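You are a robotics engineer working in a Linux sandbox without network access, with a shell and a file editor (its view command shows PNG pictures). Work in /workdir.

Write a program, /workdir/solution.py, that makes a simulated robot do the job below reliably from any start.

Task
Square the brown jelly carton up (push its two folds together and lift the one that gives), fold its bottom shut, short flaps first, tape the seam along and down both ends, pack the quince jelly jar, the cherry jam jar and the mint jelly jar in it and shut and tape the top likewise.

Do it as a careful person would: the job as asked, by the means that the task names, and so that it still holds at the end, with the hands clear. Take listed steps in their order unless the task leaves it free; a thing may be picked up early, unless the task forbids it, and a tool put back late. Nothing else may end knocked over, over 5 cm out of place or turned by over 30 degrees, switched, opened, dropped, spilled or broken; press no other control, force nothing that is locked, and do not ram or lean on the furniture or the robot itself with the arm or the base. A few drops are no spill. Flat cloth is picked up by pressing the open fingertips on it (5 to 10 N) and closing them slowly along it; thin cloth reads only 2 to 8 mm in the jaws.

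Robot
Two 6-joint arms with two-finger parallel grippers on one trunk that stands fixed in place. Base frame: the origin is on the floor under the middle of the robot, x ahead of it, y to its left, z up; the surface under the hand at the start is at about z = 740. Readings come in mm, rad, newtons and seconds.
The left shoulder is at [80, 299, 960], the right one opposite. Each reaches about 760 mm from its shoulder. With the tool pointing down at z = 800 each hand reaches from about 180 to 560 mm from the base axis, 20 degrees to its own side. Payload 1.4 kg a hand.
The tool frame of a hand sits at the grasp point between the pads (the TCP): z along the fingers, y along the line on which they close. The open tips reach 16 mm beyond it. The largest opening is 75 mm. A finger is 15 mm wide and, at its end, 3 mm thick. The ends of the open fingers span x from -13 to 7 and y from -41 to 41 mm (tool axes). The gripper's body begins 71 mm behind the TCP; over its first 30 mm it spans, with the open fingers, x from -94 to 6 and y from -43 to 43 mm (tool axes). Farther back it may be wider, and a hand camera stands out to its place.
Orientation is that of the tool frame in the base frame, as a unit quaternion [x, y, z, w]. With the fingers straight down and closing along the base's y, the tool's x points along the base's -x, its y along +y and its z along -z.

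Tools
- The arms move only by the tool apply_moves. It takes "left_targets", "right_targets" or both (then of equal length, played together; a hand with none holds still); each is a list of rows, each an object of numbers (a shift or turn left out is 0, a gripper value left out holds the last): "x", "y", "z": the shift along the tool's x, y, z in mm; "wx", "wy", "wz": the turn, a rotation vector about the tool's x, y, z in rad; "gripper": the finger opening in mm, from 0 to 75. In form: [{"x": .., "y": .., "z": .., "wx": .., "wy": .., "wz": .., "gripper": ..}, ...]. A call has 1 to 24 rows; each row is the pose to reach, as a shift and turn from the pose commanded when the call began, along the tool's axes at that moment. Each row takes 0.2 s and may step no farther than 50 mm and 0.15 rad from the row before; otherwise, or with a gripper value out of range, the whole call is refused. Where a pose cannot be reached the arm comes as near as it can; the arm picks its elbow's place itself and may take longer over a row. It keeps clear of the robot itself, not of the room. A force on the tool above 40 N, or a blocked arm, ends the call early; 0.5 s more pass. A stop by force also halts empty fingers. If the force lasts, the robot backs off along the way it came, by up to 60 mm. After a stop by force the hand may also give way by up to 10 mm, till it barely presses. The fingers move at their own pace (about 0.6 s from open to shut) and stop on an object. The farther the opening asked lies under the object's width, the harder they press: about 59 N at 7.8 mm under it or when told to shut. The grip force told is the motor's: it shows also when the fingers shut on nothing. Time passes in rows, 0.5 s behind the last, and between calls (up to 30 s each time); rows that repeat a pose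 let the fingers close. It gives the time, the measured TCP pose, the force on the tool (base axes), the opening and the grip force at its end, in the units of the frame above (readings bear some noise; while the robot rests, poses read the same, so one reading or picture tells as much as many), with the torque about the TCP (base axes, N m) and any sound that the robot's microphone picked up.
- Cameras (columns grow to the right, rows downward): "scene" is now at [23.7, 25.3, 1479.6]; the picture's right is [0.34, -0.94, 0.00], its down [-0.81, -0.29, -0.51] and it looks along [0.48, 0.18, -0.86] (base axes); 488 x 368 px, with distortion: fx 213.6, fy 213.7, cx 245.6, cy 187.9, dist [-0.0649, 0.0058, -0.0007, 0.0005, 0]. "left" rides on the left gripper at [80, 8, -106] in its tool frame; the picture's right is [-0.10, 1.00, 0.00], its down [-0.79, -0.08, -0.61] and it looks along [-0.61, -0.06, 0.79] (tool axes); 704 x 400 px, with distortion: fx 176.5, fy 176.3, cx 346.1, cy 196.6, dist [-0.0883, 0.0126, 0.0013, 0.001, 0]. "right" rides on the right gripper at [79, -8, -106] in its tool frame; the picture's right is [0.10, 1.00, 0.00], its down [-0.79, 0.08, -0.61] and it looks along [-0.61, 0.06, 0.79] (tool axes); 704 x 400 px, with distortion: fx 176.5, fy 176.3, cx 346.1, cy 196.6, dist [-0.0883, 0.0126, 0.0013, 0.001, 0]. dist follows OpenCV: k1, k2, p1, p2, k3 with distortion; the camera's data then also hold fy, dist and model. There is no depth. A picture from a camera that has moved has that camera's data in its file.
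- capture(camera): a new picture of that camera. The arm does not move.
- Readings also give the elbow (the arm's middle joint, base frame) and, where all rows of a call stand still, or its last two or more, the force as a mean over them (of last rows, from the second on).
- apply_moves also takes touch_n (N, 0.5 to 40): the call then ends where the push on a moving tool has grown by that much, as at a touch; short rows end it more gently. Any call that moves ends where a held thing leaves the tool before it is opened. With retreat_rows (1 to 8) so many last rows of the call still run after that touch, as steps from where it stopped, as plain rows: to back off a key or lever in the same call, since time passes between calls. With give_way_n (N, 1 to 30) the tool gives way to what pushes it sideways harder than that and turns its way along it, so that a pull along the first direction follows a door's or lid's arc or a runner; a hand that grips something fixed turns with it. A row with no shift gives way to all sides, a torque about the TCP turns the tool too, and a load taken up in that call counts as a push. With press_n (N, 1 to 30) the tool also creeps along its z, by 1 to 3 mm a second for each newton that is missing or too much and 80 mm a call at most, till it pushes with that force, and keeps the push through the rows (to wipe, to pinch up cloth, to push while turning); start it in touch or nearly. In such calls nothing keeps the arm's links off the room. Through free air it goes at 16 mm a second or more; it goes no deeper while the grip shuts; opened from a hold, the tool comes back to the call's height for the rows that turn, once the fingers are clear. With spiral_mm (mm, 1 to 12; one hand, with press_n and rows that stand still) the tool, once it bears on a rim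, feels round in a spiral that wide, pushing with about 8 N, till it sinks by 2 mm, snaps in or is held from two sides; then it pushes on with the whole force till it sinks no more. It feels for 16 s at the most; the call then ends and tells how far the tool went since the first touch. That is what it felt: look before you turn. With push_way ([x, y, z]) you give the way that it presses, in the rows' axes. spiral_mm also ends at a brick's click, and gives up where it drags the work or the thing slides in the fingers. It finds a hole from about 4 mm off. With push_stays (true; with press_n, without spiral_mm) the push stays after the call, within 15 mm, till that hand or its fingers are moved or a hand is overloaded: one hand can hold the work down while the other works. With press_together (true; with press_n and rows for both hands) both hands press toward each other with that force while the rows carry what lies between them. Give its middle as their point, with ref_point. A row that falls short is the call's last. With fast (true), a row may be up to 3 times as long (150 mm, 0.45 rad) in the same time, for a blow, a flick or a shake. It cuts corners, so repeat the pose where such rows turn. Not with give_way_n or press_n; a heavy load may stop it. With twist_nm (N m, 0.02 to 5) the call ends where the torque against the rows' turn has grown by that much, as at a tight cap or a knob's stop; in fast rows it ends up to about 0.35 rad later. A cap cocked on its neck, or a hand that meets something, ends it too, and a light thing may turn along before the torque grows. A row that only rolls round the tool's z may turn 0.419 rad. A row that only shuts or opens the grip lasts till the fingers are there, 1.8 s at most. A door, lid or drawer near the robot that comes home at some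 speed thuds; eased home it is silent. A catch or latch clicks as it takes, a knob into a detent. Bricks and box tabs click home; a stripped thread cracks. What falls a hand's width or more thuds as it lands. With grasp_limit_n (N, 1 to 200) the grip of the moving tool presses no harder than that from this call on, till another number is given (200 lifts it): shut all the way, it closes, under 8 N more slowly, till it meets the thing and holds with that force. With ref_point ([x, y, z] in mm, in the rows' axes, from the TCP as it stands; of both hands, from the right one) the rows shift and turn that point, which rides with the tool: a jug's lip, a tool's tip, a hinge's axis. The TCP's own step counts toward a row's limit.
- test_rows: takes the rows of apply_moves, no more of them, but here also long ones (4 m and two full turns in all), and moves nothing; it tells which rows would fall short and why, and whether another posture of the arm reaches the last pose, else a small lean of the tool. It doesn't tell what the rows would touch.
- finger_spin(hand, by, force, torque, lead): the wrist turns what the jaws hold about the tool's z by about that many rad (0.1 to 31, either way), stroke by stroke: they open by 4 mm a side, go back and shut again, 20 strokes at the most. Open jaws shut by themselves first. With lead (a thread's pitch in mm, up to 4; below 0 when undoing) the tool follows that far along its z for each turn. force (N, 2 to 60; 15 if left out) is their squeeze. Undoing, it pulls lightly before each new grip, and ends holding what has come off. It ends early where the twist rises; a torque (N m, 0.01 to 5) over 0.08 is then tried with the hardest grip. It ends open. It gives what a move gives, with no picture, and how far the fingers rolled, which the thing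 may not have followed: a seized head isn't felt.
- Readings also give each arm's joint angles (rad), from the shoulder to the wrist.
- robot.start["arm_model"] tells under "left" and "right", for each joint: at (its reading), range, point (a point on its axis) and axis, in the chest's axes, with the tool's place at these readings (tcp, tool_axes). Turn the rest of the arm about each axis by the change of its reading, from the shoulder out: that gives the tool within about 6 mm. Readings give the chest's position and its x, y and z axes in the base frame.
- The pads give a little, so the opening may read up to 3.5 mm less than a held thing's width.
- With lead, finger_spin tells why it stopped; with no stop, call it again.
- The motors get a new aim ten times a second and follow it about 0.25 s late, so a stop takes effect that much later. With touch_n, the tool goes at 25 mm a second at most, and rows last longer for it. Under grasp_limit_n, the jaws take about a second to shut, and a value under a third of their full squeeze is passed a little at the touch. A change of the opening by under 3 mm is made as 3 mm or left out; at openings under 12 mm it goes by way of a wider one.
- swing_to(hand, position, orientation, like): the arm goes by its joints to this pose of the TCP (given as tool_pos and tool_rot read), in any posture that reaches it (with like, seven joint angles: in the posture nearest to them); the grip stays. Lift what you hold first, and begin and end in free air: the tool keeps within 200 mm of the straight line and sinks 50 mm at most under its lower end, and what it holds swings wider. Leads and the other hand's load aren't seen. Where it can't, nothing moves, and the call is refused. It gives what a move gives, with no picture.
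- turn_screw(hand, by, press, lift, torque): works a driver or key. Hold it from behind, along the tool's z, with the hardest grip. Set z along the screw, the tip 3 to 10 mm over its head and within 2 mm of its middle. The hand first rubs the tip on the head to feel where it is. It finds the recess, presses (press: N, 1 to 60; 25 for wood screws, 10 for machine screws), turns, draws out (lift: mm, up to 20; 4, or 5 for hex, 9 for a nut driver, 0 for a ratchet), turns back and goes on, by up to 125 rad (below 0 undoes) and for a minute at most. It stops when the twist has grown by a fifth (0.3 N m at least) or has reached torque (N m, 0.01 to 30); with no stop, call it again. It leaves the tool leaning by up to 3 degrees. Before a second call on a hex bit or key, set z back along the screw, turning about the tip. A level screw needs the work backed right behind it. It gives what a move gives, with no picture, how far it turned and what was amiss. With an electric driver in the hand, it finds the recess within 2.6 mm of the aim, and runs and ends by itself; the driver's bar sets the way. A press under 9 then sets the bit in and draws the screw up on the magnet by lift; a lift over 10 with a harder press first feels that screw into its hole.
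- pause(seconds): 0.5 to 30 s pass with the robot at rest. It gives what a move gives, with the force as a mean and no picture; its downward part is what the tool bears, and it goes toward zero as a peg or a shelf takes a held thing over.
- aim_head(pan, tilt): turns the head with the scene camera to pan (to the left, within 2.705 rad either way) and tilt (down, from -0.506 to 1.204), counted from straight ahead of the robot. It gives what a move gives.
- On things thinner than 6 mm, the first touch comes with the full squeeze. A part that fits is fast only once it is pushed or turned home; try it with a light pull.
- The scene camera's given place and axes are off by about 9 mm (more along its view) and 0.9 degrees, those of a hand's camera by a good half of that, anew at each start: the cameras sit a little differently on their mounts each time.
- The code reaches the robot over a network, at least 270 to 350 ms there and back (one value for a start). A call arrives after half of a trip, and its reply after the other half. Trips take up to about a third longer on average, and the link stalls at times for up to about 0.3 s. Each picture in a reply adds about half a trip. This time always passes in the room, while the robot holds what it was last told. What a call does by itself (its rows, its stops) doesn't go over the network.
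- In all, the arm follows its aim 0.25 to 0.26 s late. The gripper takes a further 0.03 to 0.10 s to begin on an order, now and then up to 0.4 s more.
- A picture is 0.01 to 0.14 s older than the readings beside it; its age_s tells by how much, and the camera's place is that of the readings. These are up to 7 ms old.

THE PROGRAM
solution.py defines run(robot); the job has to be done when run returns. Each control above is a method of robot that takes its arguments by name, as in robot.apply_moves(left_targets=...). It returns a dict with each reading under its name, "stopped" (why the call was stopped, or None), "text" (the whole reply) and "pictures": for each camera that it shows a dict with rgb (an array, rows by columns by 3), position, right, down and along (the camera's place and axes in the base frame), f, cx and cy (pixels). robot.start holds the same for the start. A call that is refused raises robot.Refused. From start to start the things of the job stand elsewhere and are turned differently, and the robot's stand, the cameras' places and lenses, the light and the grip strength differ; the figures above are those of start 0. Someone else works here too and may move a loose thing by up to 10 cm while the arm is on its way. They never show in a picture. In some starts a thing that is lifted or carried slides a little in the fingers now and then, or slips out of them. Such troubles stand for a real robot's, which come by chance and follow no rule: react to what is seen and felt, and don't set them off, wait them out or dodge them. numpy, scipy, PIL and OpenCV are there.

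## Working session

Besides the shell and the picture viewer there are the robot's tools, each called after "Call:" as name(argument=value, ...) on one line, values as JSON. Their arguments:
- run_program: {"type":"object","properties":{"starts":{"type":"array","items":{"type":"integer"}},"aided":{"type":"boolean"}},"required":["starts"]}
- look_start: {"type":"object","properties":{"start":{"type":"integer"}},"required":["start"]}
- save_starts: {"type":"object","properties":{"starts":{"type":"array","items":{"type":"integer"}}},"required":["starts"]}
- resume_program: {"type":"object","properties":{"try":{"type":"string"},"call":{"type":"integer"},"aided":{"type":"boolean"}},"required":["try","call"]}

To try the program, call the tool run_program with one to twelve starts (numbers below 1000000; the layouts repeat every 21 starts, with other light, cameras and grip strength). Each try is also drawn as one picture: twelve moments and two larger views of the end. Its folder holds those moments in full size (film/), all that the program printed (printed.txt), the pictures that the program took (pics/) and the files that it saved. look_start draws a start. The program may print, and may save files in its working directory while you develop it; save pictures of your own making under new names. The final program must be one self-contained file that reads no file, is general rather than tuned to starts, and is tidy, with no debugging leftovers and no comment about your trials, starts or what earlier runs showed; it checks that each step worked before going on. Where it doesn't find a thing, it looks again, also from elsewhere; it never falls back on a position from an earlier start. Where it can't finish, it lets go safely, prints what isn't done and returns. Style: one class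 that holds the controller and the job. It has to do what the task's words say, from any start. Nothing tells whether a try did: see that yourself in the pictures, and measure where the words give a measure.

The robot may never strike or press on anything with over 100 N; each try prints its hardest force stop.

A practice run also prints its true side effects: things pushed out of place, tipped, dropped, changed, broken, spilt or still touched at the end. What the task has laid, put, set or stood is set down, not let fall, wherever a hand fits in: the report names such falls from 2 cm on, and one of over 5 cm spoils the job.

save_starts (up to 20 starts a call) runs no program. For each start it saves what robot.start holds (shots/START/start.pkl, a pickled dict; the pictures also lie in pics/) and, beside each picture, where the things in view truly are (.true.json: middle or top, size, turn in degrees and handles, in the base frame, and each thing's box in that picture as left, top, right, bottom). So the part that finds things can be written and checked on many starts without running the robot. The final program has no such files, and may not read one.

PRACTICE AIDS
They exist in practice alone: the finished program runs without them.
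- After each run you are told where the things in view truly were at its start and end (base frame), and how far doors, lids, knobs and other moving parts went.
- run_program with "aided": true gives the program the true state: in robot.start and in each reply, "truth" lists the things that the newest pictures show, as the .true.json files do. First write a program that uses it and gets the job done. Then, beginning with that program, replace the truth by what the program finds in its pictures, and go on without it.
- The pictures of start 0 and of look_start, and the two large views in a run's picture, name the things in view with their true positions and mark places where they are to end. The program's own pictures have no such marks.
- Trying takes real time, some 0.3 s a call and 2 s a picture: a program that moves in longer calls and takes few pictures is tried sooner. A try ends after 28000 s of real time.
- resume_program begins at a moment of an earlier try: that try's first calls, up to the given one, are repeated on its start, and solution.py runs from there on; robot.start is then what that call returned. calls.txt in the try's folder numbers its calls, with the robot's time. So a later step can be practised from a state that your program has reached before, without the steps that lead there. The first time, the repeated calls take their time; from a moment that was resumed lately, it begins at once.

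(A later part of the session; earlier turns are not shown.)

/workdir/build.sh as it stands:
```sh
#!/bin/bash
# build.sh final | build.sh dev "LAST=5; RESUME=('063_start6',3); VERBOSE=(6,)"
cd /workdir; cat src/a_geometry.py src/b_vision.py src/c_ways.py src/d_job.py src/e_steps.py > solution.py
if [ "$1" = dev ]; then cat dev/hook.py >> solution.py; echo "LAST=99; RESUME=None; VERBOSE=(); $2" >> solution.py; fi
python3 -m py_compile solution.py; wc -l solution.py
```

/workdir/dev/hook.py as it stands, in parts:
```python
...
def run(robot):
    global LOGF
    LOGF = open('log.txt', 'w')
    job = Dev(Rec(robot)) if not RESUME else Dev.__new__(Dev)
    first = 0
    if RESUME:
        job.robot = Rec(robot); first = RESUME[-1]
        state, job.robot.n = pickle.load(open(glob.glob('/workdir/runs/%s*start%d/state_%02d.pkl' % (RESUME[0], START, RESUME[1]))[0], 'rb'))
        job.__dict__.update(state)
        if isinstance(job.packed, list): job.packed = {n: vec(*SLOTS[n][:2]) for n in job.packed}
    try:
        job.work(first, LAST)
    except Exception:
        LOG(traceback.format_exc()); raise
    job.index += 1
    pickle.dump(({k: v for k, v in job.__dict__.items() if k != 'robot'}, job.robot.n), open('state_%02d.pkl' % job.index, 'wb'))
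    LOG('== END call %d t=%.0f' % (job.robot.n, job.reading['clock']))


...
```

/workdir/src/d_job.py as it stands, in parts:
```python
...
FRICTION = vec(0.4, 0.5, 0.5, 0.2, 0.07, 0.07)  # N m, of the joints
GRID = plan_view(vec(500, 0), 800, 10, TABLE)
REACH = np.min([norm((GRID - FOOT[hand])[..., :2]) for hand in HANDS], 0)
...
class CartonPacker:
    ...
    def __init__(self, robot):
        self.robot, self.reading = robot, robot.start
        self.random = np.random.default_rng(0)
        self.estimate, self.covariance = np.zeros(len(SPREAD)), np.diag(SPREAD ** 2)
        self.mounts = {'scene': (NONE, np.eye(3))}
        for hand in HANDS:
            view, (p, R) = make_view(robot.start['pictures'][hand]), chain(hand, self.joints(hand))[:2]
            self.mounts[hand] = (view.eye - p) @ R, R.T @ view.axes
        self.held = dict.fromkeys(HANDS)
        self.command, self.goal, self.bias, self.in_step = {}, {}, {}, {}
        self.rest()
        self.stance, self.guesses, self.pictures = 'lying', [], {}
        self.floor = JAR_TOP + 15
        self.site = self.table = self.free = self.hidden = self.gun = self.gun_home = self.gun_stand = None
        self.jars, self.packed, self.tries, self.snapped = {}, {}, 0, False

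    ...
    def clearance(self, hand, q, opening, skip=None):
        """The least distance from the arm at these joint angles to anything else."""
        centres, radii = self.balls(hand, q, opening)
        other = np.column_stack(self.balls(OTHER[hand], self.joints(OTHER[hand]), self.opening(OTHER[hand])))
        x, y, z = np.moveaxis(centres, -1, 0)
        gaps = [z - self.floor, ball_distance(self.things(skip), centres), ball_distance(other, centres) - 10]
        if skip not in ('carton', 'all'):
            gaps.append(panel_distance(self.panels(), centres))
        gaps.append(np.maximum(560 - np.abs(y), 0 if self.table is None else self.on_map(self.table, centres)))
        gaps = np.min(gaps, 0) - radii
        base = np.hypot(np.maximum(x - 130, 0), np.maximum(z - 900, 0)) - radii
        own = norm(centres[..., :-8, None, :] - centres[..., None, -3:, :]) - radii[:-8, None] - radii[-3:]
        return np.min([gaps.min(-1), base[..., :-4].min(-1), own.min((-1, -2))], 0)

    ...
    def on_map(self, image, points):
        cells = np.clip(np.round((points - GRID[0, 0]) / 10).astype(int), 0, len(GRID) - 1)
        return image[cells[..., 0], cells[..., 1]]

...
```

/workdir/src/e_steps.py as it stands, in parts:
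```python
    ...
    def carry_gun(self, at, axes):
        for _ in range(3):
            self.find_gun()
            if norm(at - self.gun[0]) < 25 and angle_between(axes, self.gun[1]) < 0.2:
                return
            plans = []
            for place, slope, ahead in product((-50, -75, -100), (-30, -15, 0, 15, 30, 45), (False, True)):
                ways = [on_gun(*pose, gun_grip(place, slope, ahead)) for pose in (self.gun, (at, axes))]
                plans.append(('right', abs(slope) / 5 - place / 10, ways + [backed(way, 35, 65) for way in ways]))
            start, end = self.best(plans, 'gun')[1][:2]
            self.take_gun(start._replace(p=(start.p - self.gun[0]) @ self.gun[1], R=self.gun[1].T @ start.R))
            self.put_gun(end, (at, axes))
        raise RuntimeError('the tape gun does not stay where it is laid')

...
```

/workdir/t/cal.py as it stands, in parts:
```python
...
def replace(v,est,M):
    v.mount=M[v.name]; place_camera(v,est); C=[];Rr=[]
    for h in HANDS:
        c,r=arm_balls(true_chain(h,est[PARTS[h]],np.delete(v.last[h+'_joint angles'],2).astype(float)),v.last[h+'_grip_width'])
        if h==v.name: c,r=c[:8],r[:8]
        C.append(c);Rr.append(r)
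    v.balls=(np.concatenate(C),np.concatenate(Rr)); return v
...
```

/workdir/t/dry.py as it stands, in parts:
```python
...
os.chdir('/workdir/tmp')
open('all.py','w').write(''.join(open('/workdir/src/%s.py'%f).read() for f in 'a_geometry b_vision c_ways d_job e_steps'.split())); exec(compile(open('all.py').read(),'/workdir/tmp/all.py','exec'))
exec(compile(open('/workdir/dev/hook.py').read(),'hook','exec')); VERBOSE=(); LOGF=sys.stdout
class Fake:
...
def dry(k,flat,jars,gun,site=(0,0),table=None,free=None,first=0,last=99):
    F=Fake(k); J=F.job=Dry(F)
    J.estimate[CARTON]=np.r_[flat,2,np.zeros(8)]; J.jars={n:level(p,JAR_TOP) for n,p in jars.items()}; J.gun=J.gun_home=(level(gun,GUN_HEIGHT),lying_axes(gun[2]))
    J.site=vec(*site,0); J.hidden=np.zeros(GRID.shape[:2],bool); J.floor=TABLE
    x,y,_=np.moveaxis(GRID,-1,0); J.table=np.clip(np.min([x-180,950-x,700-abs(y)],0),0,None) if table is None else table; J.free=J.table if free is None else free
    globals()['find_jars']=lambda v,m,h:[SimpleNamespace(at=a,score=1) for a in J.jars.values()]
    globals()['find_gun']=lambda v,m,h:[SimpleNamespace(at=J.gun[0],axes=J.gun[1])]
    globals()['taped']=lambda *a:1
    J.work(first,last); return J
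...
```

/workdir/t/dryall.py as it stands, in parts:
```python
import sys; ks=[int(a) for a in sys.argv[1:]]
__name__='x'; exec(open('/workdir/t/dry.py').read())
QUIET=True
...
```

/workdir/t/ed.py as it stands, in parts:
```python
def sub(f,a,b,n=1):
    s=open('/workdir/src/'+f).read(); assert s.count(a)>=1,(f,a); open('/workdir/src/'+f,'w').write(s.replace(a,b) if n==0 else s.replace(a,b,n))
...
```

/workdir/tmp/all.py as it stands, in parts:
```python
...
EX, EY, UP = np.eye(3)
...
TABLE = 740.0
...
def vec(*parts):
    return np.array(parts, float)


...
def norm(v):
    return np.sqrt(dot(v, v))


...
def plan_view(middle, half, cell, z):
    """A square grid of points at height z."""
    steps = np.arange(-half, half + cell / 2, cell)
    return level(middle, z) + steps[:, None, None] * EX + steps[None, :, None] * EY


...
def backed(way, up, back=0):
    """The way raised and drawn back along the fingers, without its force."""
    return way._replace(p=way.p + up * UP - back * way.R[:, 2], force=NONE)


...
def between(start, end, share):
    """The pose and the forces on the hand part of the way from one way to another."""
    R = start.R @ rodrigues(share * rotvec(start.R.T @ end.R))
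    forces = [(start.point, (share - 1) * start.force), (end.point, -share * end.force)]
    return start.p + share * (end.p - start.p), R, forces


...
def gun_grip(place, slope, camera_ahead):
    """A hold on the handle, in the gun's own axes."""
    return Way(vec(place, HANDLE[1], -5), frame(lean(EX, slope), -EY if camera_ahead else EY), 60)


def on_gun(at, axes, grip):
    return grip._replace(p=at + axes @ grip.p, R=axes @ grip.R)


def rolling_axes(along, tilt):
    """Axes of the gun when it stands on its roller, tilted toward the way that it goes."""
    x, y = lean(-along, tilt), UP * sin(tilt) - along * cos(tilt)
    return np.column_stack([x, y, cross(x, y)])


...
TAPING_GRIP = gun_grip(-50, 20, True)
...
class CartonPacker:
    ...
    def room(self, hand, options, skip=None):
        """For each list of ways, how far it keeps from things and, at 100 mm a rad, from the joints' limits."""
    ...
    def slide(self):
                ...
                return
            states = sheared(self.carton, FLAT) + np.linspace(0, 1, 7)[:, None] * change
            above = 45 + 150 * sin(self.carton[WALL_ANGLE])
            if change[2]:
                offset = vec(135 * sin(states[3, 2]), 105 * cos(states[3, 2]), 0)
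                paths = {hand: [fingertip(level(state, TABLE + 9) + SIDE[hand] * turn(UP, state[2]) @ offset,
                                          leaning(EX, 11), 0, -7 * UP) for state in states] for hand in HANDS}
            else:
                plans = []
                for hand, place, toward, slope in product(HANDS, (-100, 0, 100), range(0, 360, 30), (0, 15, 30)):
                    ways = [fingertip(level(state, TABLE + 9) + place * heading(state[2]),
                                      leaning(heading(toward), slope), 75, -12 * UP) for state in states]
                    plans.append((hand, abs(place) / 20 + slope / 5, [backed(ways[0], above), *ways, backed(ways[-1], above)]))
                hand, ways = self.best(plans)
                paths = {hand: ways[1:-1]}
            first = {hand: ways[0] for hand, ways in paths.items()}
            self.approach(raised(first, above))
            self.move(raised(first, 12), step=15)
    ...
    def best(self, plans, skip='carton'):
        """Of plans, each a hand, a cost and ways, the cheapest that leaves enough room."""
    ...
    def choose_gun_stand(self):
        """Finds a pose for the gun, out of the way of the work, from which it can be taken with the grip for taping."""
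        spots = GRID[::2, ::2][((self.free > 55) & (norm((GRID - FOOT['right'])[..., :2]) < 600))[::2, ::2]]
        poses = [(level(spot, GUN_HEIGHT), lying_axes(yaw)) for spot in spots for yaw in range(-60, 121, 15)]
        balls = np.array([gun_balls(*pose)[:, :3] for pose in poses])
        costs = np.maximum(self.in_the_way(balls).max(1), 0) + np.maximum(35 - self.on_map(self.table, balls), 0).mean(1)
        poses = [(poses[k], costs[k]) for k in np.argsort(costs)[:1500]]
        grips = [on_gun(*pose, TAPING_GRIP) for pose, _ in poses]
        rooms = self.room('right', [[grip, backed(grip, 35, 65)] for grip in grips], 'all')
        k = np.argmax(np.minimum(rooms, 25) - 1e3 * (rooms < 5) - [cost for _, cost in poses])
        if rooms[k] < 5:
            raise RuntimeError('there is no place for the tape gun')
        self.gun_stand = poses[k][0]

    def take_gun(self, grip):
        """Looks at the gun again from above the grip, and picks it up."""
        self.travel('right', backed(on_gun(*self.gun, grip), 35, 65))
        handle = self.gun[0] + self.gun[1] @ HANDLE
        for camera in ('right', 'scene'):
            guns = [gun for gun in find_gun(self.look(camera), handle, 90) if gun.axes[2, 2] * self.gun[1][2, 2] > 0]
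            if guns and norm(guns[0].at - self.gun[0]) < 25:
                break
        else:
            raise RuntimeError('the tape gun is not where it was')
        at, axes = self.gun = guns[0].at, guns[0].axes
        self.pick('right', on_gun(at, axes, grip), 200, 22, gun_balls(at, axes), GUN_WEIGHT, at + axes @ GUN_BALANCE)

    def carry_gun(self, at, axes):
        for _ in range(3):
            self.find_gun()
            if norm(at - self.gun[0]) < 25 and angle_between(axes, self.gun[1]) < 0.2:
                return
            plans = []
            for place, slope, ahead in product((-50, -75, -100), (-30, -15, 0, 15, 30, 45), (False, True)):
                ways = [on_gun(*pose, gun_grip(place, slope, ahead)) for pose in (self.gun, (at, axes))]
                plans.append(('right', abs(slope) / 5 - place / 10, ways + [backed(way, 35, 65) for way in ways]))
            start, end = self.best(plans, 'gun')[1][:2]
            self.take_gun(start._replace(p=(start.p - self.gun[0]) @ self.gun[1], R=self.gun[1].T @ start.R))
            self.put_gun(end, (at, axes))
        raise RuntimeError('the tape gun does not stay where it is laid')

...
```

View /workdir/tmp/m.png

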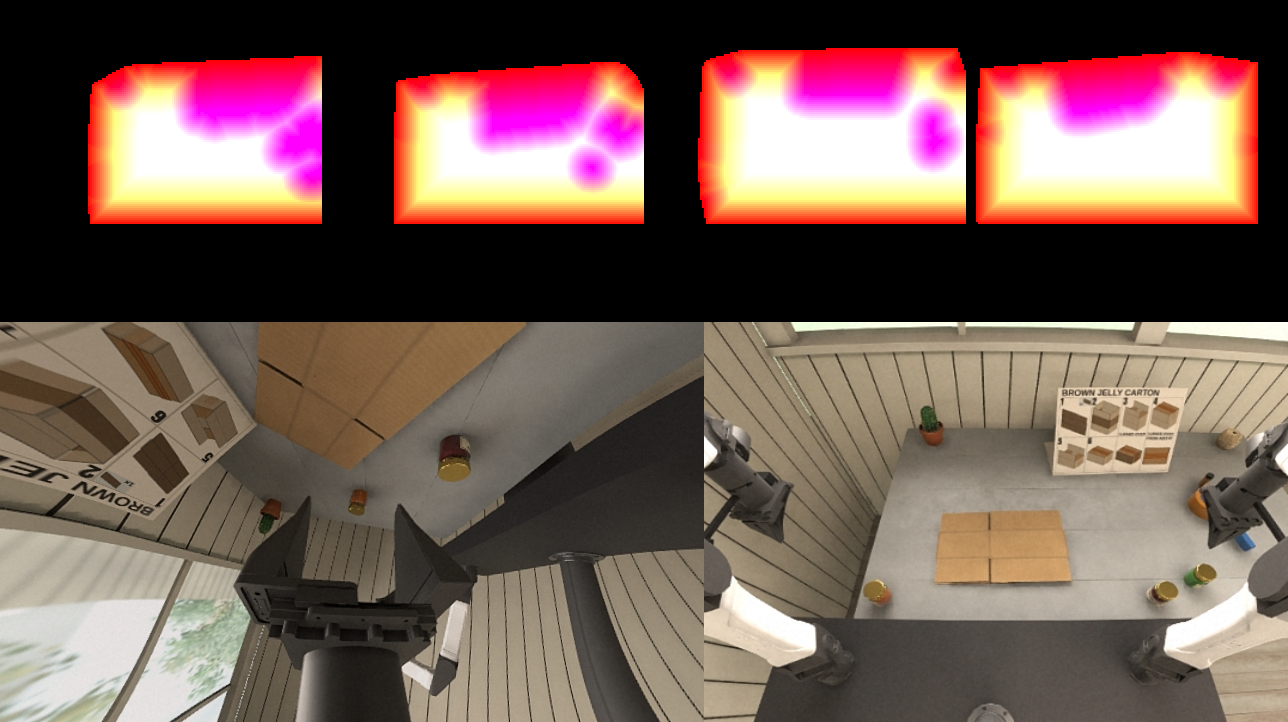

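```bash
cd /workdir; python3 - <<'E'
exec(open('t/ed.py').read())
sub('d_job.py',"GRID = plan_view(vec(500, 0), 800, 10, TABLE)","GRID = plan_view(vec(500, 0), 1000, 10, TABLE)[50:170]")
sub('d_job.py',"0, len(GRID) - 1)","0, np.array(GRID.shape[:2]) - 1)")
sub('d_job.py',"""        gaps.append(np.maximum(560 - np.abs(y), 0 if self.table is None else self.on_map(self.table, centres)))
""","""        # There may be walls beside the table.
        over = [self.on_map(self.table, at) for at in (centres, centres + np.maximum(400 - x, 0)[..., None] * EX)]
        gaps.append(np.max([560 - np.abs(y), *over], 0))
""")
sub('d_job.py',"        self.site = self.table = self.free =","        self.table = np.zeros(GRID.shape[:2])\n        self.site = self.free =")
sub('e_steps.py',"(-30, -15, 0, 15, 30, 45), (False, True))","(-30, -15, 0, 15, 30, 40, 50), (False, True))")
s=open('dev/hook.py').read()
s=s.replace("        job.__dict__.update(state)\n","""        job.__dict__.update(state)
        for k in ('table', 'free', 'hidden'):
            a = getattr(job, k)
            if a is not None and a.shape == (161, 161): setattr(job, k, np.pad(a[30:150], ((0, 0), (20, 20)), 'edge'))
""")
open('dev/hook.py','w').write(s)
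s=open('t/dry.py').read()
s=s.replace("700-abs(y)]","700-abs(y-min(0,gun[1]+400))]")
open('t/dry.py','w').write(s)
E
(python3 t/dryall.py 1 3 4 > tmp/d1.txt 2>&1 &) ; python3 t/dryall.py 9 19 13 > tmp/d2.txt 2>&1; sleep 5; cat tmp/d1.txt tmp/d2.txt | cut -c1-170; ./build.sh dev "VERBOSE=(7,10,16)"
```

```text
#### 1 [ 520. -213.  -90.] {'quince': [481.0, 163.0], 'cherry': [571.0, 134.0], 'mint': [349.0, -183.0]} (589, -556) 10
Traceback (most recent call last):
  File "/workdir/t/dryall.py", line 16, in <module>
    J=dry(k,flat,jars,(*g['centre'][:2],g['yaw']))
  File "<string>", line 68, in dry
  File "hook", line 116, in work
  File "/workdir/tmp/all.py", line 1866, in work
    trouble = self.attempt(*step)
  File "<string>", line 54, in attempt
  File "/workdir/tmp/all.py", line 972, in park
    self.travel(hand, PARK[hand])
    ~~~~~~~~~~~^^^^^^^^^^^^^^^^^^
  File "/workdir/tmp/all.py", line 964, in travel
    nodes = self.route(hand, start, end, max(self.opening(hand), way.grip or 0))
  File "hook", line 95, in route
  File "/workdir/tmp/all.py", line 928, in route
    near = np.minimum(self.clearance(hand, ends, opening), 15) - 3
                      ~~~~~~~~~~~~~~^^^^^^^^^^^^^^^^^^^^^
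  File "/workdir/tmp/all.py", line 908, in clearance
    over = [self.on_map(self.table, at) for at in (centres, centres + np.maximum(400 - x, 0)[..., None] * EX)]
            ~~~~~~~~~~~^^^^^^^^^^^^^^^^
  File "/workdir/tmp/all.py", line 1166, in on_map
    cells = np.clip(np.round((points - GRID[0, 0]) / 10).astype(int), 0, np.array(GRID.shape[:2]) - 1)
ValueError: operands could not be broadcast together with shapes (2,20,3) () (2,) 
#### 9 [ 511.  -286.4 -127. ] {'quince': [501.0, 48.0], 'cherry': [308.0, -180.0], 'mint': [299.0, -549.0]} (539, -706) 10
Traceback (most recent call last):
  File "/workdir/t/dryall.py", line 16, in <module>
    J=dry(k,flat,jars,(*g['centre'][:2],g['yaw']))
  File "<string>", line 68, in dry
  File "hook", line 116, in work
  File "/workdir/tmp/all.py", line 1866, in work
    trouble = self.attempt(*step)
  File "<string>", line 54, in attempt
  File "/workdir/tmp/all.py", line 972, in park
    self.travel(hand, PARK[hand])
    ~~~~~~~~~~~^^^^^^^^^^^^^^^^^^
  File "/workdir/tmp/all.py", line 964, in travel
    nodes = self.route(hand, start, end, max(self.opening(hand), way.grip or 0))
  File "hook", line 95, in route
  File "/workdir/tmp/all.py", line 928, in route
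    near = np.minimum(self.clearance(hand, ends, opening), 15) - 3
                      ~~~~~~~~~~~~~~^^^^^^^^^^^^^^^^^^^^^
  File "/workdir/tmp/all.py", line 908, in clearance
    over = [self.on_map(self.table, at) for at in (centres, centres + np.maximum(400 - x, 0)[..., None] * EX)]
            ~~~~~~~~~~~^^^^^^^^^^^^^^^^
  File "/workdir/tmp/all.py", line 1166, in on_map
    cells = np.clip(np.round((points - GRID[0, 0]) / 10).astype(int), 0, np.array(GRID.shape[:2]) - 1)
ValueError: operands could not be broadcast together with shapes (2,20,3) () (2,) 
2029 solution.py
```

```bash
cd /workdir; sed -i 's|np.round((points - GRID\[0, 0\]) / 10).astype(int), 0,|np.round((points - GRID[0, 0])[..., :2] / 10).astype(int), 0,|' src/d_job.py
(python3 t/dryall.py 1 3 4 > tmp/d1.txt 2>&1 &) ; python3 t/dryall.py 9 19 13 > tmp/d2.txt 2>&1; sleep 5; cat tmp/d1.txt tmp/d2.txt | cut -c1-170 | head -30; ./build.sh dev "VERBOSE=(7,10,16)"
```

```text
#### 1 [ 520. -213.  -90.] {'quince': [481.0, 163.0], 'cherry': [571.0, 134.0], 'mint': [349.0, -183.0]} (589, -556) 10
stand (array([ 280., -560.,  769.]), np.float64(60.0))
Gave up, as no hand reaches there. Not done: lay the tape gun ready; calibrate there; square the carton up; turn it bottom up; fold the bottom's short flaps; shut and tap
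TROUBLE #45 no hand reaches there ['<lambda>:1839', 'carry_gun:1740', 'best:1424']
TROUBLE #46 no hand reaches there ['<lambda>:1839', 'carry_gun:1740', 'best:1424']
TROUBLE #47 no hand reaches there ['<lambda>:1839', 'carry_gun:1740', 'best:1424']
TROUBLE #48 no hand reaches there ['<lambda>:1839', 'carry_gun:1740', 'best:1424']
TROUBLE #49 no hand reaches there ['<lambda>:1839', 'carry_gun:1740', 'best:1424'] time 93
Traceback (most recent call last):
  File "/workdir/t/dryall.py", line 2, in <module>
    __name__='x'; exec(open('/workdir/t/dry.py').read())
                  ~~~~^^^^^^^^^^^^^^^^^^^^^^^^^^^^^^^^^^
  File "<string>", line 4, in <module>
  File "hook", line 5, in <module>
NameError: name 'Way' is not defined
2029 solution.py
```

```bash
cd /workdir; python3 - <<'E'
exec(open('t/ed.py').read())
between('e_steps.py',"        poses = [(poses[k], costs[k]) for k in np.argsort(costs)[:1500]]","    def take_gun(",'''        costs += [0.1 * norm(at - self.gun[0]) for at, _ in poses]
        cheap = np.argsort(costs)[:1500]
        grips = [on_gun(*poses[k], TAPING_GRIP) for k in cheap]
        rooms = self.room('right', [[grip, backed(grip, 35, 65)] for grip in grips], 'all')
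        cheap = cheap[np.argsort(costs[cheap] - np.minimum(rooms, 25) + 1e3 * (rooms < 5))][:np.sum(rooms >= 5)]
        for k in cheap[:100]:
            if self.room('right', [ways for _, _, ways in gun_carries(self.gun, poses[k])], 'all').max() > 10:
                self.gun_stand = poses[k]
                return
        raise RuntimeError('there is no place for the tape gun')

''')
between('e_steps.py',"            plans = []\n            for place, slope, ahead in","            self.take_gun(start._replace","""            start, end = self.best(gun_carries(self.gun, (at, axes)), 'gun')[1][:2]
""")
sub('c_ways.py',"def rolling_axes(",'''def gun_carries(start, end):
    """Plans for carrying the gun from one pose to another, one for each hold on its handle."""
    plans = []
    for place, slope, camera_ahead in product((-50, -75, -100), (-30, -15, 0, 15, 30, 40, 50), (False, True)):
        ways = [on_gun(*pose, gun_grip(place, slope, camera_ahead)) for pose in (start, end)]
        plans.append(('right', abs(slope) / 5 - place / 10, ways + [backed(way, 35, 65) for way in ways]))
    return plans


def rolling_axes(''')
s=open('t/dry.py').read()
s=s.replace("open('all.py','w').write(''.join(open('/workdir/src/%s.py'%f).read() for f in 'a_geometry b_vision c_ways d_job e_steps'.split())); exec(compile(open('all.py').read(),'/workdir/tmp/all.py','exec'))","ALL=''.join(open('/workdir/src/%s.py'%f).read() for f in 'a_geometry b_vision c_ways d_job e_steps'.split()); open('all.py','w').write(ALL); exec(compile(ALL,'/workdir/tmp/all.py','exec'))")
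open('t/dry.py','w').write(s)
E
(python3 t/dryall.py 1 3 4 6 > tmp/d1.txt 2>&1 &) ; python3 t/dryall.py 9 19 13 5 > tmp/d2.txt 2>&1; sleep 5; cat tmp/d1.txt tmp/d2.txt | cut -c1-170 | head -30; ./build.sh dev "VERBOSE=(7,10,16)"
```

```text
#### 1 [ 520. -213.  -90.] {'quince': [481.0, 163.0], 'cherry': [571.0, 134.0], 'mint': [349.0, -183.0]} (589, -556) 10
stand (array([ 540., -580.,  769.]), np.float64(30.0))
 time 782
#### 3 [ 513.8 -206.1  -83. ] {'quince': [329.0, -117.0], 'cherry': [556.0, 61.0], 'mint': [435.0, -468.0]} (539, -606) 10
stand (array([ 520., -600.,  769.]), np.float64(30.0))
 time 772
#### 4 [ 488.5   81.2 -124. ] {'quince': [346.0, 211.0], 'cherry': [486.0, 344.0], 'mint': [514.0, -170.0]} (539, -706) 10
stand (array([ 460., -700.,  769.]), np.float64(15.0))
 time 797
#### 6 [ 459.5  -47.4 -104. ] {'quince': [517.0, 249.0], 'cherry': [635.0, -6.0], 'mint': [336.0, -267.0]} [539.0, -406.0, 769.0] 10.0
stand (array([ 580., -460.,  769.]), np.float64(45.0))
 time 770
#### 9 [ 511.  -286.4 -127. ] {'quince': [501.0, 48.0], 'cherry': [308.0, -180.0], 'mint': [299.0, -549.0]} (539, -706) 10
stand (array([ 460., -700.,  769.]), np.float64(15.0))
 time 783
#### 19 [ 511.2 -126.8 -117. ] {'quince': [526.0, 181.0], 'cherry': [671.0, 142.0], 'mint': [293.0, -161.0]} (539, -706) 10
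stand (array([ 460., -700.,  769.]), np.float64(15.0))
 time 798
#### 13 [ 465.5  105.5 -126. ] {'quince': [332.0, 233.0], 'cherry': [479.0, 371.0], 'mint': [362.0, -189.0]} (539, -606) 10
stand (array([ 520., -600.,  769.]), np.float64(30.0))
 time 790
#### 5 [ 455.7   50.5 -110. ] {'quince': [434.0, 376.0], 'cherry': [568.0, 309.0], 'mint': [321.0, -145.0]} (539, -306) 10
stand (array([ 600., -360.,  769.]), np.float64(60.0))
 time 785
2037 solution.py
```

Call:
run_program(starts=[22,24,25,26,30,33,34,37], aided=true)

```text
start 22: the program ran to its end; ended at 1387 s after 674 calls; force stops 0; side effects: none; picture: runs/072_start22/film.png
truly, at the start (base frame, mm): brown jelly carton middle [520.0, -138.0, 742.0], turned -90.0 degrees; quince jelly jar middle [481.0, 163.0, 776.0], turned 170.0 degrees; brown jelly carton inside top [476.0, -138.0, 818.0], turned -90.0 degrees; cherry jam jar middle [571.0, 134.0, 776.0], turned -19.0 degrees; mint jelly jar middle [349.0, -183.0, 776.0], turned -81.0 degrees; brown jelly carton front bottom flap middle [431.0, -138.0, 742.0], turned to 0.0 degrees (shut 90.0, open 0.0); brown jelly carton back bottom flap middle [432.0, -288.0, 751.0], turned to 0.0 degrees (shut 90.0, open 0.0); brown jelly carton left bottom flap middle [435.0, -103.0, 748.0], turned to 0.0 degrees (shut 90.0, open 0.0); brown jelly carton back wall middle [521.0, -287.0, 751.0], turned to 178.0 degrees (shut 90.0, open 0.0); brown jelly carton left wall middle [520.0, -102.0, 748.0], turned to 2.0 degrees (shut 90.0, open 0.0); brown jelly carton back top flap middle [610.0, -287.0, 751.0], turned to 0.0 degrees (shut 90.0, open 0.0); brown jelly carton left top flap middle [605.0, -102.0, 748.0], turned to 0.0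 degrees (shut 90.0, open 0.0)
truly, at the end (base frame, mm): brown jelly carton middle [404.0, -62.0, 792.0], turned 147.0 degrees; blue tape gun middle [588.0, -554.0, 769.0], turned 7.0 degrees; brown jelly carton right wall middle [350.0, 65.0, 792.0], turned to 87.5 degrees (shut 90.0, open 0.0); brown jelly carton right top flap middle [383.0, 45.0, 839.0], turned to 90.0 degrees (shut 90.0, open 0.0)
truly, parts that move: brown jelly carton front bottom flap turns from 90 (shut) to 0 (open) degrees: 0 at the start, 0 to 90.4 on the way, 90 at the end; brown jelly carton back bottom flap turns from 90 (shut) to 0 (open) degrees: 0 at the start, 0 to 90.4 on the way, 90 at the end; brown jelly carton left bottom flap turns from 90 (shut) to 0 (open) degrees: 0 at the start, 0 to 155.8 on the way, 89.7 at the end; brown jelly carton back wall turns from 90 (shut) to 0 (open) degrees: 178 at the start, 45 to 178 on the way, 92.5 at the end; brown jelly carton left wall turns from 90 (shut) to 0 (open) degrees: 2 at the start, 2 to 135 on the way, 87.5 at the end; brown jelly carton back top flap turns from 90 (shut) to 0 (open) degrees: 0 at the start, -1.1 to 90.3 on the way, 90.3 at the end; brown jelly carton left top flap turns from 90 (shut) to 0 (open) degrees: 0 at the start, 0 to 159.7 on the way, 95.4 at the end; brown jelly carton front top flap turns from 90 (shut) to 0 (open) degrees: 0 at the start, -3.6 to 90.4 on the way, 90.2 at the end

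start 24: the program ran to its end; ended at 702 s after 355 calls; force stops 0; side effects: none; picture: runs/072_start24/film.png
truly, at the start (base frame, mm): quince jelly jar middle [329.0, -117.0, 776.0], turned -61.0 degrees; brown jelly carton inside top [461.0, -137.0, 818.0], turned -83.0 degrees; cherry jam jar middle [556.0, 61.0, 776.0], turned -54.0 degrees; mint jelly jar middle [435.0, -468.0, 776.0], turned -85.0 degrees; brown jelly carton back bottom flap middle [436.0, -292.0, 751.0], turned to 0.0 degrees (shut 90.0, open 0.0); brown jelly carton front bottom flap middle [417.0, -143.0, 742.0], turned to 0.0 degrees (shut 90.0, open 0.0); brown jelly carton left bottom flap middle [416.0, -108.0, 748.0], turned to 0.0 degrees (shut 90.0, open 0.0); brown jelly carton back wall middle [524.0, -280.0, 751.0], turned to 178.0 degrees (shut 90.0, open 0.0); brown jelly carton left wall middle [501.0, -97.0, 748.0], turned to 2.0 degrees (shut 90.0, open 0.0); brown jelly carton back top flap middle [612.0, -269.0, 751.0], turned to 0.0 degrees (shut 90.0, open 0.0); brown jelly carton front top flap middle [593.0, -120.0, 742.0], turned to 0.0 degrees (shut 90.0, open 0.0); brown jelly carton left top flap middle [585.0, -86.0, 748.0], turned to 0.0 degrees (shut 90.0, open 0.0)
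truly, at the end (base frame, mm): quince jelly jar middle [312.0, -515.0, 776.0], turned -136.0 degrees; brown jelly carton inside top [369.0, 53.0, 818.0], turned -82.0 degrees; cherry jam jar middle [312.0, -615.0, 776.0], turned -135.0 degrees; mint jelly jar middle [435.0, -468.0, 776.0], turned -85.0 degrees; blue tape gun middle [539.0, -606.0, 769.0], turned 10.0 degrees; brown jelly carton back bottom flap middle [346.0, -101.0, 751.0], turned to 0.0 degrees (shut 90.0, open 0.0); brown jelly carton left bottom flap middle [324.0, 83.0, 748.0], turned to 0.0 degrees (shut 90.0, open 0.0); brown jelly carton back wall middle [434.0, -89.0, 751.0], turned to 178.0 degrees (shut 90.0, open 0.0); brown jelly carton left wall middle [409.0, 94.0, 748.0], turned to 2.0 degrees (shut 90.0, open 0.0)
truly, parts that move: brown jelly carton back bottom flap turns from 90 (shut) to 0 (open) degrees: 0 at the start, 0 to 0 on the way, 0 at the end; brown jelly carton front bottom flap turns from 90 (shut) to 0 (open) degrees: 0 at the start, 0 to 0.1 on the way, 0.1 at the end; brown jelly carton left bottom flap turns from 90 (shut) to 0 (open) degrees: 0 at the start, 0 to 0 on the way, 0 at the end; brown jelly carton back wall turns from 90 (shut) to 0 (open) degrees: 178 at the start, 178 to 178 on the way, 178 at the end; brown jelly carton left wall turns from 90 (shut) to 0 (open) degrees: 2 at the start, 2 to 2 on the way, 2 at the end; brown jelly carton back top flap turns from 90 (shut) to 0 (open) degrees: 0 at the start, 0 to 0 on the way, 0 at the end; brown jelly carton front top flap turns from 90 (shut) to 0 (open) degrees: 0 at the start, 0 to 0 on the way, 0 at the end; brown jelly carton left top flap turns from 90 (shut) to 0 (open) degrees: 0 at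 the start, 0 to 0 on the way, 0 at the end
Gave up, as the tape gun is not to be seen. Not done: make room; lay the tape gun ready; calibrate there; square the carton up; turn it bottom up; fold the bottom's short flaps; shut and tape the bottom; turn the carton upright; pack the quince jar; pack the cherry jar; pack the mint jar; fold the top's short flaps; shut and tape the top; put the tape gun back; take the hands clear

start 25: the program ran to its end; ended at 1102 s after 545 calls; force stops 0; side effects: none; picture: runs/072_start25/film.png
truly, at the start (base frame, mm): quince jelly jar middle [346.0, 211.0, 776.0], turned 163.0 degrees; brown jelly carton inside top [494.0, 168.0, 818.0], turned -124.0 degrees; cherry jam jar middle [486.0, 344.0, 776.0], turned 60.0 degrees; mint jelly jar middle [514.0, -170.0, 776.0], turned -66.0 degrees; brown jelly carton back bottom flap middle [373.0, 69.0, 751.0], turned to 0.0 degrees (shut 90.0, open 0.0); brown jelly carton back wall middle [446.0, 19.0, 751.0], turned to 178.0 degrees (shut 90.0, open 0.0); brown jelly carton front bottom flap middle [457.0, 193.0, 742.0], turned to 0.0 degrees (shut 90.0, open 0.0); brown jelly carton left bottom flap middle [480.0, 219.0, 748.0], turned to 0.0 degrees (shut 90.0, open 0.0); brown jelly carton back top flap middle [520.0, -31.0, 751.0], turned to 0.0 degrees (shut 90.0, open 0.0); brown jelly carton left wall middle [550.0, 172.0, 748.0], turned to 2.0 degrees (shut 90.0, open 0.0); brown jelly carton left top flap middle [621.0, 124.0, 748.0], turned to 0.0 degrees (shut 90.0, open 0.0)
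truly, at the end (base frame, mm): brown jelly carton middle [410.0, -60.0, 792.0], turned 147.0 degrees; quince jelly jar middle [400.0, 68.0, 783.0], turned 92.0 degrees; brown jelly carton inside top [452.0, 4.0, 748.0], turned 147.0 degrees; cherry jam jar middle [403.0, 9.0, 783.0], turned -19.0 degrees; mint jelly jar middle [462.0, 17.0, 779.0], turned -37.0 degrees; blue tape gun middle [583.0, -301.0, 769.0], turned 10.0 degrees; brown jelly carton right wall middle [355.0, 66.0, 792.0], turned to 87.4 degrees (shut 90.0, open 0.0); brown jelly carton right top flap middle [388.0, 47.0, 839.0], turned to 90.0 degrees (shut 90.0, open 0.0)
truly, parts that move: brown jelly carton back bottom flap turns from 90 (shut) to 0 (open) degrees: 0 at the start, 0 to 90.4 on the way, 90 at the end; brown jelly carton back wall turns from 90 (shut) to 0 (open) degrees: 178 at the start, 45 to 178 on the way, 92.6 at the end; brown jelly carton front bottom flap turns from 90 (shut) to 0 (open) degrees: 0 at the start, 0 to 90.4 on the way, 90 at the end; brown jelly carton left bottom flap turns from 90 (shut) to 0 (open) degrees: 0 at the start, 0 to 153.9 on the way, 89.7 at the end; brown jelly carton back top flap turns from 90 (shut) to 0 (open) degrees: 0 at the start, -1.1 to 90.3 on the way, 90.3 at the end; brown jelly carton left wall turns from 90 (shut) to 0 (open) degrees: 2 at the start, 2 to 135 on the way, 87.4 at the end; brown jelly carton left top flap turns from 90 (shut) to 0 (open) degrees: 0 at the start, 0 to 159.6 on the way, 95.4 at the end; brown jelly carton right bottom flap turns from 90 (shut) to 0 (open) degrees: -0 at the start, -0 to 156.2 on the way, 89.7 at the end

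start 26: the program ran to its end; ended at 1104 s after 544 calls; force stops 0; side effects: none; picture: runs/072_start26/film.png
truly, at the start (base frame, mm): quince jelly jar middle [434.0, 376.0, 776.0], turned 106.0 degrees; brown jelly carton inside top [440.0, 136.0, 818.0], turned -110.0 degrees; cherry jam jar middle [568.0, 309.0, 776.0], turned 116.0 degrees; mint jelly jar middle [321.0, -145.0, 776.0], turned 28.0 degrees; brown jelly carton back bottom flap middle [346.0, 11.0, 751.0], turned to 0.0 degrees (shut 90.0, open 0.0); brown jelly carton back wall middle [429.0, -20.0, 751.0], turned to 178.0 degrees (shut 90.0, open 0.0); brown jelly carton front bottom flap middle [398.0, 152.0, 742.0], turned to 0.0 degrees (shut 90.0, open 0.0); brown jelly carton left bottom flap middle [414.0, 183.0, 748.0], turned to 0.0 degrees (shut 90.0, open 0.0); brown jelly carton back top flap middle [512.0, -51.0, 751.0], turned to 0.0 degrees (shut 90.0, open 0.0); brown jelly carton left wall middle [494.0, 154.0, 748.0], turned to 2.0 degrees (shut 90.0, open 0.0); brown jelly carton left top flap middle [573.0, 124.0, 748.0], turned to 0.0 degrees (shut 90.0, open 0.0)
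truly, at the end (base frame, mm): brown jelly carton middle [421.0, -56.0, 792.0], turned 148.0 degrees; quince jelly jar middle [406.0, 72.0, 783.0], turned 120.0 degrees; brown jelly carton inside top [462.0, 9.0, 748.0], turned 148.0 degrees; cherry jam jar middle [414.0, 15.0, 783.0], turned -16.0 degrees; mint jelly jar middle [471.0, 23.0, 779.0], turned -38.0 degrees; blue tape gun middle [533.0, -356.0, 769.0], turned 10.0 degrees; brown jelly carton right wall middle [364.0, 70.0, 792.0], turned to 87.4 degrees (shut 90.0, open 0.0); brown jelly carton right top flap middle [397.0, 51.0, 839.0], turned to 90.0 degrees (shut 90.0, open 0.0)
truly, parts that move: brown jelly carton back bottom flap turns from 90 (shut) to 0 (open) degrees: 0 at the start, 0 to 90.4 on the way, 90 at the end; brown jelly carton back wall turns from 90 (shut) to 0 (open) degrees: 178 at the start, 45 to 178 on the way, 92.6 at the end; brown jelly carton front bottom flap turns from 90 (shut) to 0 (open) degrees: 0 at the start, 0 to 90.4 on the way, 90 at the end; brown jelly carton left bottom flap turns from 90 (shut) to 0 (open) degrees: 0 at the start, 0 to 157.5 on the way, 90.7 at the end; brown jelly carton back top flap turns from 90 (shut) to 0 (open) degrees: 0 at the start, -1.2 to 90.3 on the way, 90.3 at the end; brown jelly carton left wall turns from 90 (shut) to 0 (open) degrees: 2 at the start, 2 to 135 on the way, 87.4 at the end; brown jelly carton left top flap turns from 90 (shut) to 0 (open) degrees: 0 at the start, 0 to 159.2 on the way, 95.1 at the end; brown jelly carton front top flap turns from 90 (shut) to 0 (open) degrees: 0 at the start, -3.5 to 90.4 on the way, 90.2 at the end

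start 30: the program ran to its end; ended at 1323 s after 667 calls; force stops 0; side effects: none; picture: runs/072_start30/film.png
truly, at the start (base frame, mm): quince jelly jar middle [501.0, 48.0, 776.0], turned 147.0 degrees; brown jelly carton inside top [521.0, -200.0, 818.0], turned -127.0 degrees; cherry jam jar middle [308.0, -180.0, 776.0], turned -93.0 degrees; mint jelly jar middle [299.0, -549.0, 776.0], turned -31.0 degrees; brown jelly carton right bottom flap middle [377.0, -323.0, 744.0], turned to -0.0 degrees (shut 90.0, open 0.0); brown jelly carton back bottom flap middle [395.0, -293.0, 751.0], turned to 0.0 degrees (shut 90.0, open 0.0); brown jelly carton back wall middle [465.0, -347.0, 751.0], turned to 178.0 degrees (shut 90.0, open 0.0); brown jelly carton back top flap middle [536.0, -400.0, 751.0], turned to 0.0 degrees (shut 90.0, open 0.0); brown jelly carton left bottom flap middle [510.0, -148.0, 748.0], turned to 0.0 degrees (shut 90.0, open 0.0); brown jelly carton front bottom flap middle [486.0, -173.0, 742.0], turned to 0.0 degrees (shut 90.0, open 0.0); brown jelly carton left wall middle [578.0, -199.0, 748.0], turned to 2.0 degrees (shut 90.0, open 0.0)
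truly, at the end (base frame, mm): brown jelly carton middle [419.0, -68.0, 792.0], turned 150.0 degrees; brown jelly carton right wall middle [358.0, 56.0, 792.0], turned to 87.4 degrees (shut 90.0, open 0.0); brown jelly carton right top flap middle [392.0, 38.0, 839.0], turned to 90.0 degrees (shut 90.0, open 0.0)
truly, parts that move: brown jelly carton right bottom flap turns from 90 (shut) to 0 (open) degrees: -0 at the start, -0 to 156.6 on the way, 89.7 at the end; brown jelly carton back bottom flap turns from 90 (shut) to 0 (open) degrees: 0 at the start, 0 to 90.4 on the way, 90 at the end; brown jelly carton back wall turns from 90 (shut) to 0 (open) degrees: 178 at the start, 45 to 178 on the way, 92.6 at the end; brown jelly carton back top flap turns from 90 (shut) to 0 (open) degrees: 0 at the start, -0.5 to 90.3 on the way, 90.3 at the end; brown jelly carton left bottom flap turns from 90 (shut) to 0 (open) degrees: 0 at the start, 0 to 157 on the way, 90.3 at the end; brown jelly carton front bottom flap turns from 90 (shut) to 0 (open) degrees: 0 at the start, 0 to 90.4 on the way, 90.1 at the end; brown jelly carton left wall turns from 90 (shut) to 0 (open) degrees: 2 at the start, 2 to 135 on the way, 87.4 at the end; brown jelly carton left top flap turns from 90 (shut) to 0 (open) degrees: 0 at the start, 0 to 159.5 on the way, 95.1 at the end

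start 33: the program ran to its end; ended at 786 s after 410 calls; force stops 0; side effects: none; picture: runs/072_start33/film.png
truly, at the start (base frame, mm): quince jelly jar middle [760.0, 237.0, 776.0], turned -120.0 degrees; brown jelly carton inside top [537.0, 10.0, 818.0], turned 163.0 degrees; cherry jam jar middle [544.0, 261.0, 776.0], turned -121.0 degrees; mint jelly jar middle [490.0, -302.0, 776.0], turned 164.0 degrees; brown jelly carton back top flap middle [355.0, -74.0, 751.0], turned to 0.0 degrees (shut 90.0, open 0.0); brown jelly carton back wall middle [380.0, 11.0, 751.0], turned to 178.0 degrees (shut 90.0, open 0.0); brown jelly carton right wall middle [347.0, 22.0, 744.0], turned to 2.0 degrees (shut 90.0, open 0.0); brown jelly carton front top flap middle [498.0, -117.0, 742.0], turned to 0.0 degrees (shut 90.0, open 0.0); brown jelly carton left top flap middle [533.0, -124.0, 748.0], turned to 0.0 degrees (shut 90.0, open 0.0); brown jelly carton back bottom flap middle [406.0, 96.0, 751.0], turned to 0.0 degrees (shut 90.0, open 0.0); brown jelly carton right bottom flap middle [372.0, 103.0, 744.0], turned to -0.0 degrees (shut 90.0, open 0.0); brown jelly carton left wall middle [557.0, -43.0, 748.0], turned to 2.0 degrees (shut 90.0, open 0.0); brown jelly carton front bottom flap middle [550.0, 53.0, 742.0], turned to 0.0 degrees (shut 90.0, open 0.0); brown jelly carton left bottom flap middle [582.0, 39.0, 748.0], turned to 0.0 degrees (shut 90.0, open 0.0)
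truly, at the end (base frame, mm): quince jelly jar middle [760.0, 237.0, 776.0], turned -120.0 degrees; brown jelly carton inside top [369.0, 58.0, 818.0], turned -89.0 degrees; cherry jam jar middle [355.0, 537.0, 776.0], turned -36.0 degrees; mint jelly jar middle [397.0, -517.0, 767.0], turned 98.0 degrees; blue tape gun middle [577.0, -474.0, 769.0], turned 45.0 degrees; brown jelly carton back bottom flap middle [326.0, -92.0, 751.0], turned to 0.4 degrees (shut 90.0, open 0.0); brown jelly carton left bottom flap middle [328.0, 93.0, 748.0], turned to 0.2 degrees (shut 90.0, open 0.0); brown jelly carton left wall middle [413.0, 94.0, 748.0], turned to 2.0 degrees (shut 90.0, open 0.0); brown jelly carton back wall middle [415.0, -91.0, 751.0], turned to 178.0 degrees (shut 90.0, open 0.0)
truly, parts that move: brown jelly carton back top flap turns from 90 (shut) to 0 (open) degrees: 0 at the start, 0 to 0.6 on the way, 0.4 at the end; brown jelly carton back wall turns from 90 (shut) to 0 (open) degrees: 178 at the start, 178 to 178 on the way, 178 at the end; brown jelly carton right wall turns from 90 (shut) to 0 (open) degrees: 2 at the start, 2 to 2 on the way, 2 at the end; brown jelly carton front top flap turns from 90 (shut) to 0 (open) degrees: 0 at the start, 0 to 0.1 on the way, 0.1 at the end; brown jelly carton left top flap turns from 90 (shut) to 0 (open) degrees: 0 at the start, 0 to 0 on the way, 0 at the end; brown jelly carton back bottom flap turns from 90 (shut) to 0 (open) degrees: 0 at the start, 0 to 0.4 on the way, 0.4 at the end; brown jelly carton right bottom flap turns from 90 (shut) to 0 (open) degrees: -0 at the start, -0 to -0 on the way, -0 at the end; brown jelly carton left wall turns from 90 (shut) to 0 (open) degrees: 2 at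 the start, 2 to 2 on the way, 2 at the end
Gave up, as the jar is not where it was. Not done: square the carton up; turn it bottom up; fold the bottom's short flaps; shut and tape the bottom; turn the carton upright; pack the quince jar; pack the cherry jar; pack the mint jar; fold the top's short flaps; shut and tape the top; put the tape gun back; take the hands clear

start 34: the program ran to its end; ended at 1074 s after 530 calls; force stops 0; side effects: none; picture: runs/072_start34/film.png
truly, at the start (base frame, mm): quince jelly jar middle [332.0, 233.0, 776.0], turned 123.0 degrees; brown jelly carton inside top [474.0, 192.0, 818.0], turned -126.0 degrees; cherry jam jar middle [479.0, 371.0, 776.0], turned 115.0 degrees; mint jelly jar middle [362.0, -189.0, 776.0], turned -76.0 degrees; brown jelly carton left bottom flap middle [462.0, 244.0, 748.0], turned to 0.0 degrees (shut 90.0, open 0.0); brown jelly carton front bottom flap middle [438.0, 218.0, 742.0], turned to 0.0 degrees (shut 90.0, open 0.0); brown jelly carton back bottom flap middle [350.0, 97.0, 751.0], turned to 0.0 degrees (shut 90.0, open 0.0); brown jelly carton back wall middle [421.0, 44.0, 751.0], turned to 178.0 degrees (shut 90.0, open 0.0); brown jelly carton left wall middle [531.0, 194.0, 748.0], turned to 2.0 degrees (shut 90.0, open 0.0); brown jelly carton back top flap middle [493.0, -8.0, 751.0], turned to 0.0 degrees (shut 90.0, open 0.0); brown jelly carton left top flap middle [599.0, 143.0, 748.0], turned to 0.0 degrees (shut 90.0, open 0.0)
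truly, at the end (base frame, mm): brown jelly carton middle [402.0, -67.0, 792.0], turned 145.0 degrees; quince jelly jar middle [399.0, 62.0, 783.0], turned 160.0 degrees; brown jelly carton inside top [446.0, -4.0, 748.0], turned 145.0 degrees; cherry jam jar middle [396.0, 5.0, 783.0], turned 71.0 degrees; mint jelly jar middle [459.0, 8.0, 779.0], turned -131.0 degrees; brown jelly carton right wall middle [352.0, 62.0, 792.0], turned to 87.4 degrees (shut 90.0, open 0.0); brown jelly carton right top flap middle [384.0, 41.0, 839.0], turned to 90.0 degrees (shut 90.0, open 0.0); blue tape gun middle [584.0, -306.0, 769.0], turned 10.0 degrees
truly, parts that move: brown jelly carton left bottom flap turns from 90 (shut) to 0 (open) degrees: 0 at the start, 0 to 155.4 on the way, 89.8 at the end; brown jelly carton front bottom flap turns from 90 (shut) to 0 (open) degrees: 0 at the start, 0 to 90.4 on the way, 90 at the end; brown jelly carton back bottom flap turns from 90 (shut) to 0 (open) degrees: 0 at the start, 0 to 90.4 on the way, 90 at the end; brown jelly carton back wall turns from 90 (shut) to 0 (open) degrees: 178 at the start, 45 to 178 on the way, 92.6 at the end; brown jelly carton left wall turns from 90 (shut) to 0 (open) degrees: 2 at the start, 2 to 135 on the way, 87.4 at the end; brown jelly carton back top flap turns from 90 (shut) to 0 (open) degrees: 0 at the start, -1.2 to 90.3 on the way, 90.3 at the end; brown jelly carton left top flap turns from 90 (shut) to 0 (open) degrees: 0 at the start, 0 to 158.9 on the way, 94.9 at the end; brown jelly carton right bottom flap turns from 90 (shut) to 0 (open) degrees: -0 at the start, -0 to 154.5 on the way, 89.7 at the end

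start 37: the program ran to its end; ended at 1171 s after 572 calls; force stops 0; side effects: none; picture: runs/072_start37/film.png
truly, at the start (base frame, mm): quince jelly jar middle [440.0, 344.0, 776.0], turned -19.0 degrees; brown jelly carton inside top [531.0, 155.0, 818.0], turned 179.0 degrees; cherry jam jar middle [648.0, 319.0, 776.0], turned -87.0 degrees; mint jelly jar middle [526.0, -114.0, 776.0], turned 62.0 degrees; brown jelly carton back top flap middle [379.0, 24.0, 751.0], turned to 0.0 degrees (shut 90.0, open 0.0); brown jelly carton back wall middle [380.0, 112.0, 751.0], turned to 178.0 degrees (shut 90.0, open 0.0); brown jelly carton back bottom flap middle [381.0, 201.0, 751.0], turned to 0.0 degrees (shut 90.0, open 0.0); brown jelly carton front top flap middle [529.0, 22.0, 742.0], turned to 0.0 degrees (shut 90.0, open 0.0); brown jelly carton front bottom flap middle [531.0, 199.0, 742.0], turned to 0.0 degrees (shut 90.0, open 0.0); brown jelly carton left top flap middle [564.0, 25.0, 748.0], turned to 0.0 degrees (shut 90.0, open 0.0); brown jelly carton left bottom flap middle [566.0, 195.0, 748.0], turned to 0.0 degrees (shut 90.0, open 0.0); brown jelly carton left wall middle [565.0, 110.0, 748.0], turned to 2.0 degrees (shut 90.0, open 0.0)
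truly, at the end (base frame, mm): brown jelly carton middle [420.0, -59.0, 792.0], turned 147.0 degrees; quince jelly jar middle [412.0, 72.0, 783.0], turned 2.0 degrees; brown jelly carton inside top [462.0, 5.0, 748.0], turned 147.0 degrees; cherry jam jar middle [413.0, 11.0, 783.0], turned -122.0 degrees; mint jelly jar middle [472.0, 17.0, 779.0], turned 106.0 degrees; brown jelly carton right wall middle [366.0, 68.0, 792.0], turned to 87.4 degrees (shut 90.0, open 0.0); brown jelly carton right top flap middle [399.0, 49.0, 839.0], turned to 90.0 degrees (shut 90.0, open 0.0)
truly, parts that move: brown jelly carton back top flap turns from 90 (shut) to 0 (open) degrees: 0 at the start, -1 to 90.3 on the way, 90.3 at the end; brown jelly carton back wall turns from 90 (shut) to 0 (open) degrees: 178 at the start, 45 to 178 on the way, 92.6 at the end; brown jelly carton back bottom flap turns from 90 (shut) to 0 (open) degrees: 0 at the start, 0 to 90.4 on the way, 90 at the end; brown jelly carton front top flap turns from 90 (shut) to 0 (open) degrees: 0 at the start, -3.8 to 90.4 on the way, 90.3 at the end; brown jelly carton front bottom flap turns from 90 (shut) to 0 (open) degrees: 0 at the start, -0.1 to 90.4 on the way, 90 at the end; brown jelly carton left top flap turns from 90 (shut) to 0 (open) degrees: 0 at the start, 0 to 159.4 on the way, 95.2 at the end; brown jelly carton left bottom flap turns from 90 (shut) to 0 (open) degrees: 0 at the start, 0 to 156.9 on the way, 90.5 at the end; brown jelly carton left wall turns from 90 (shut) to 0 (open) degrees: 2 at the start, 2 to 135 on the way, 87.4 at the end
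```

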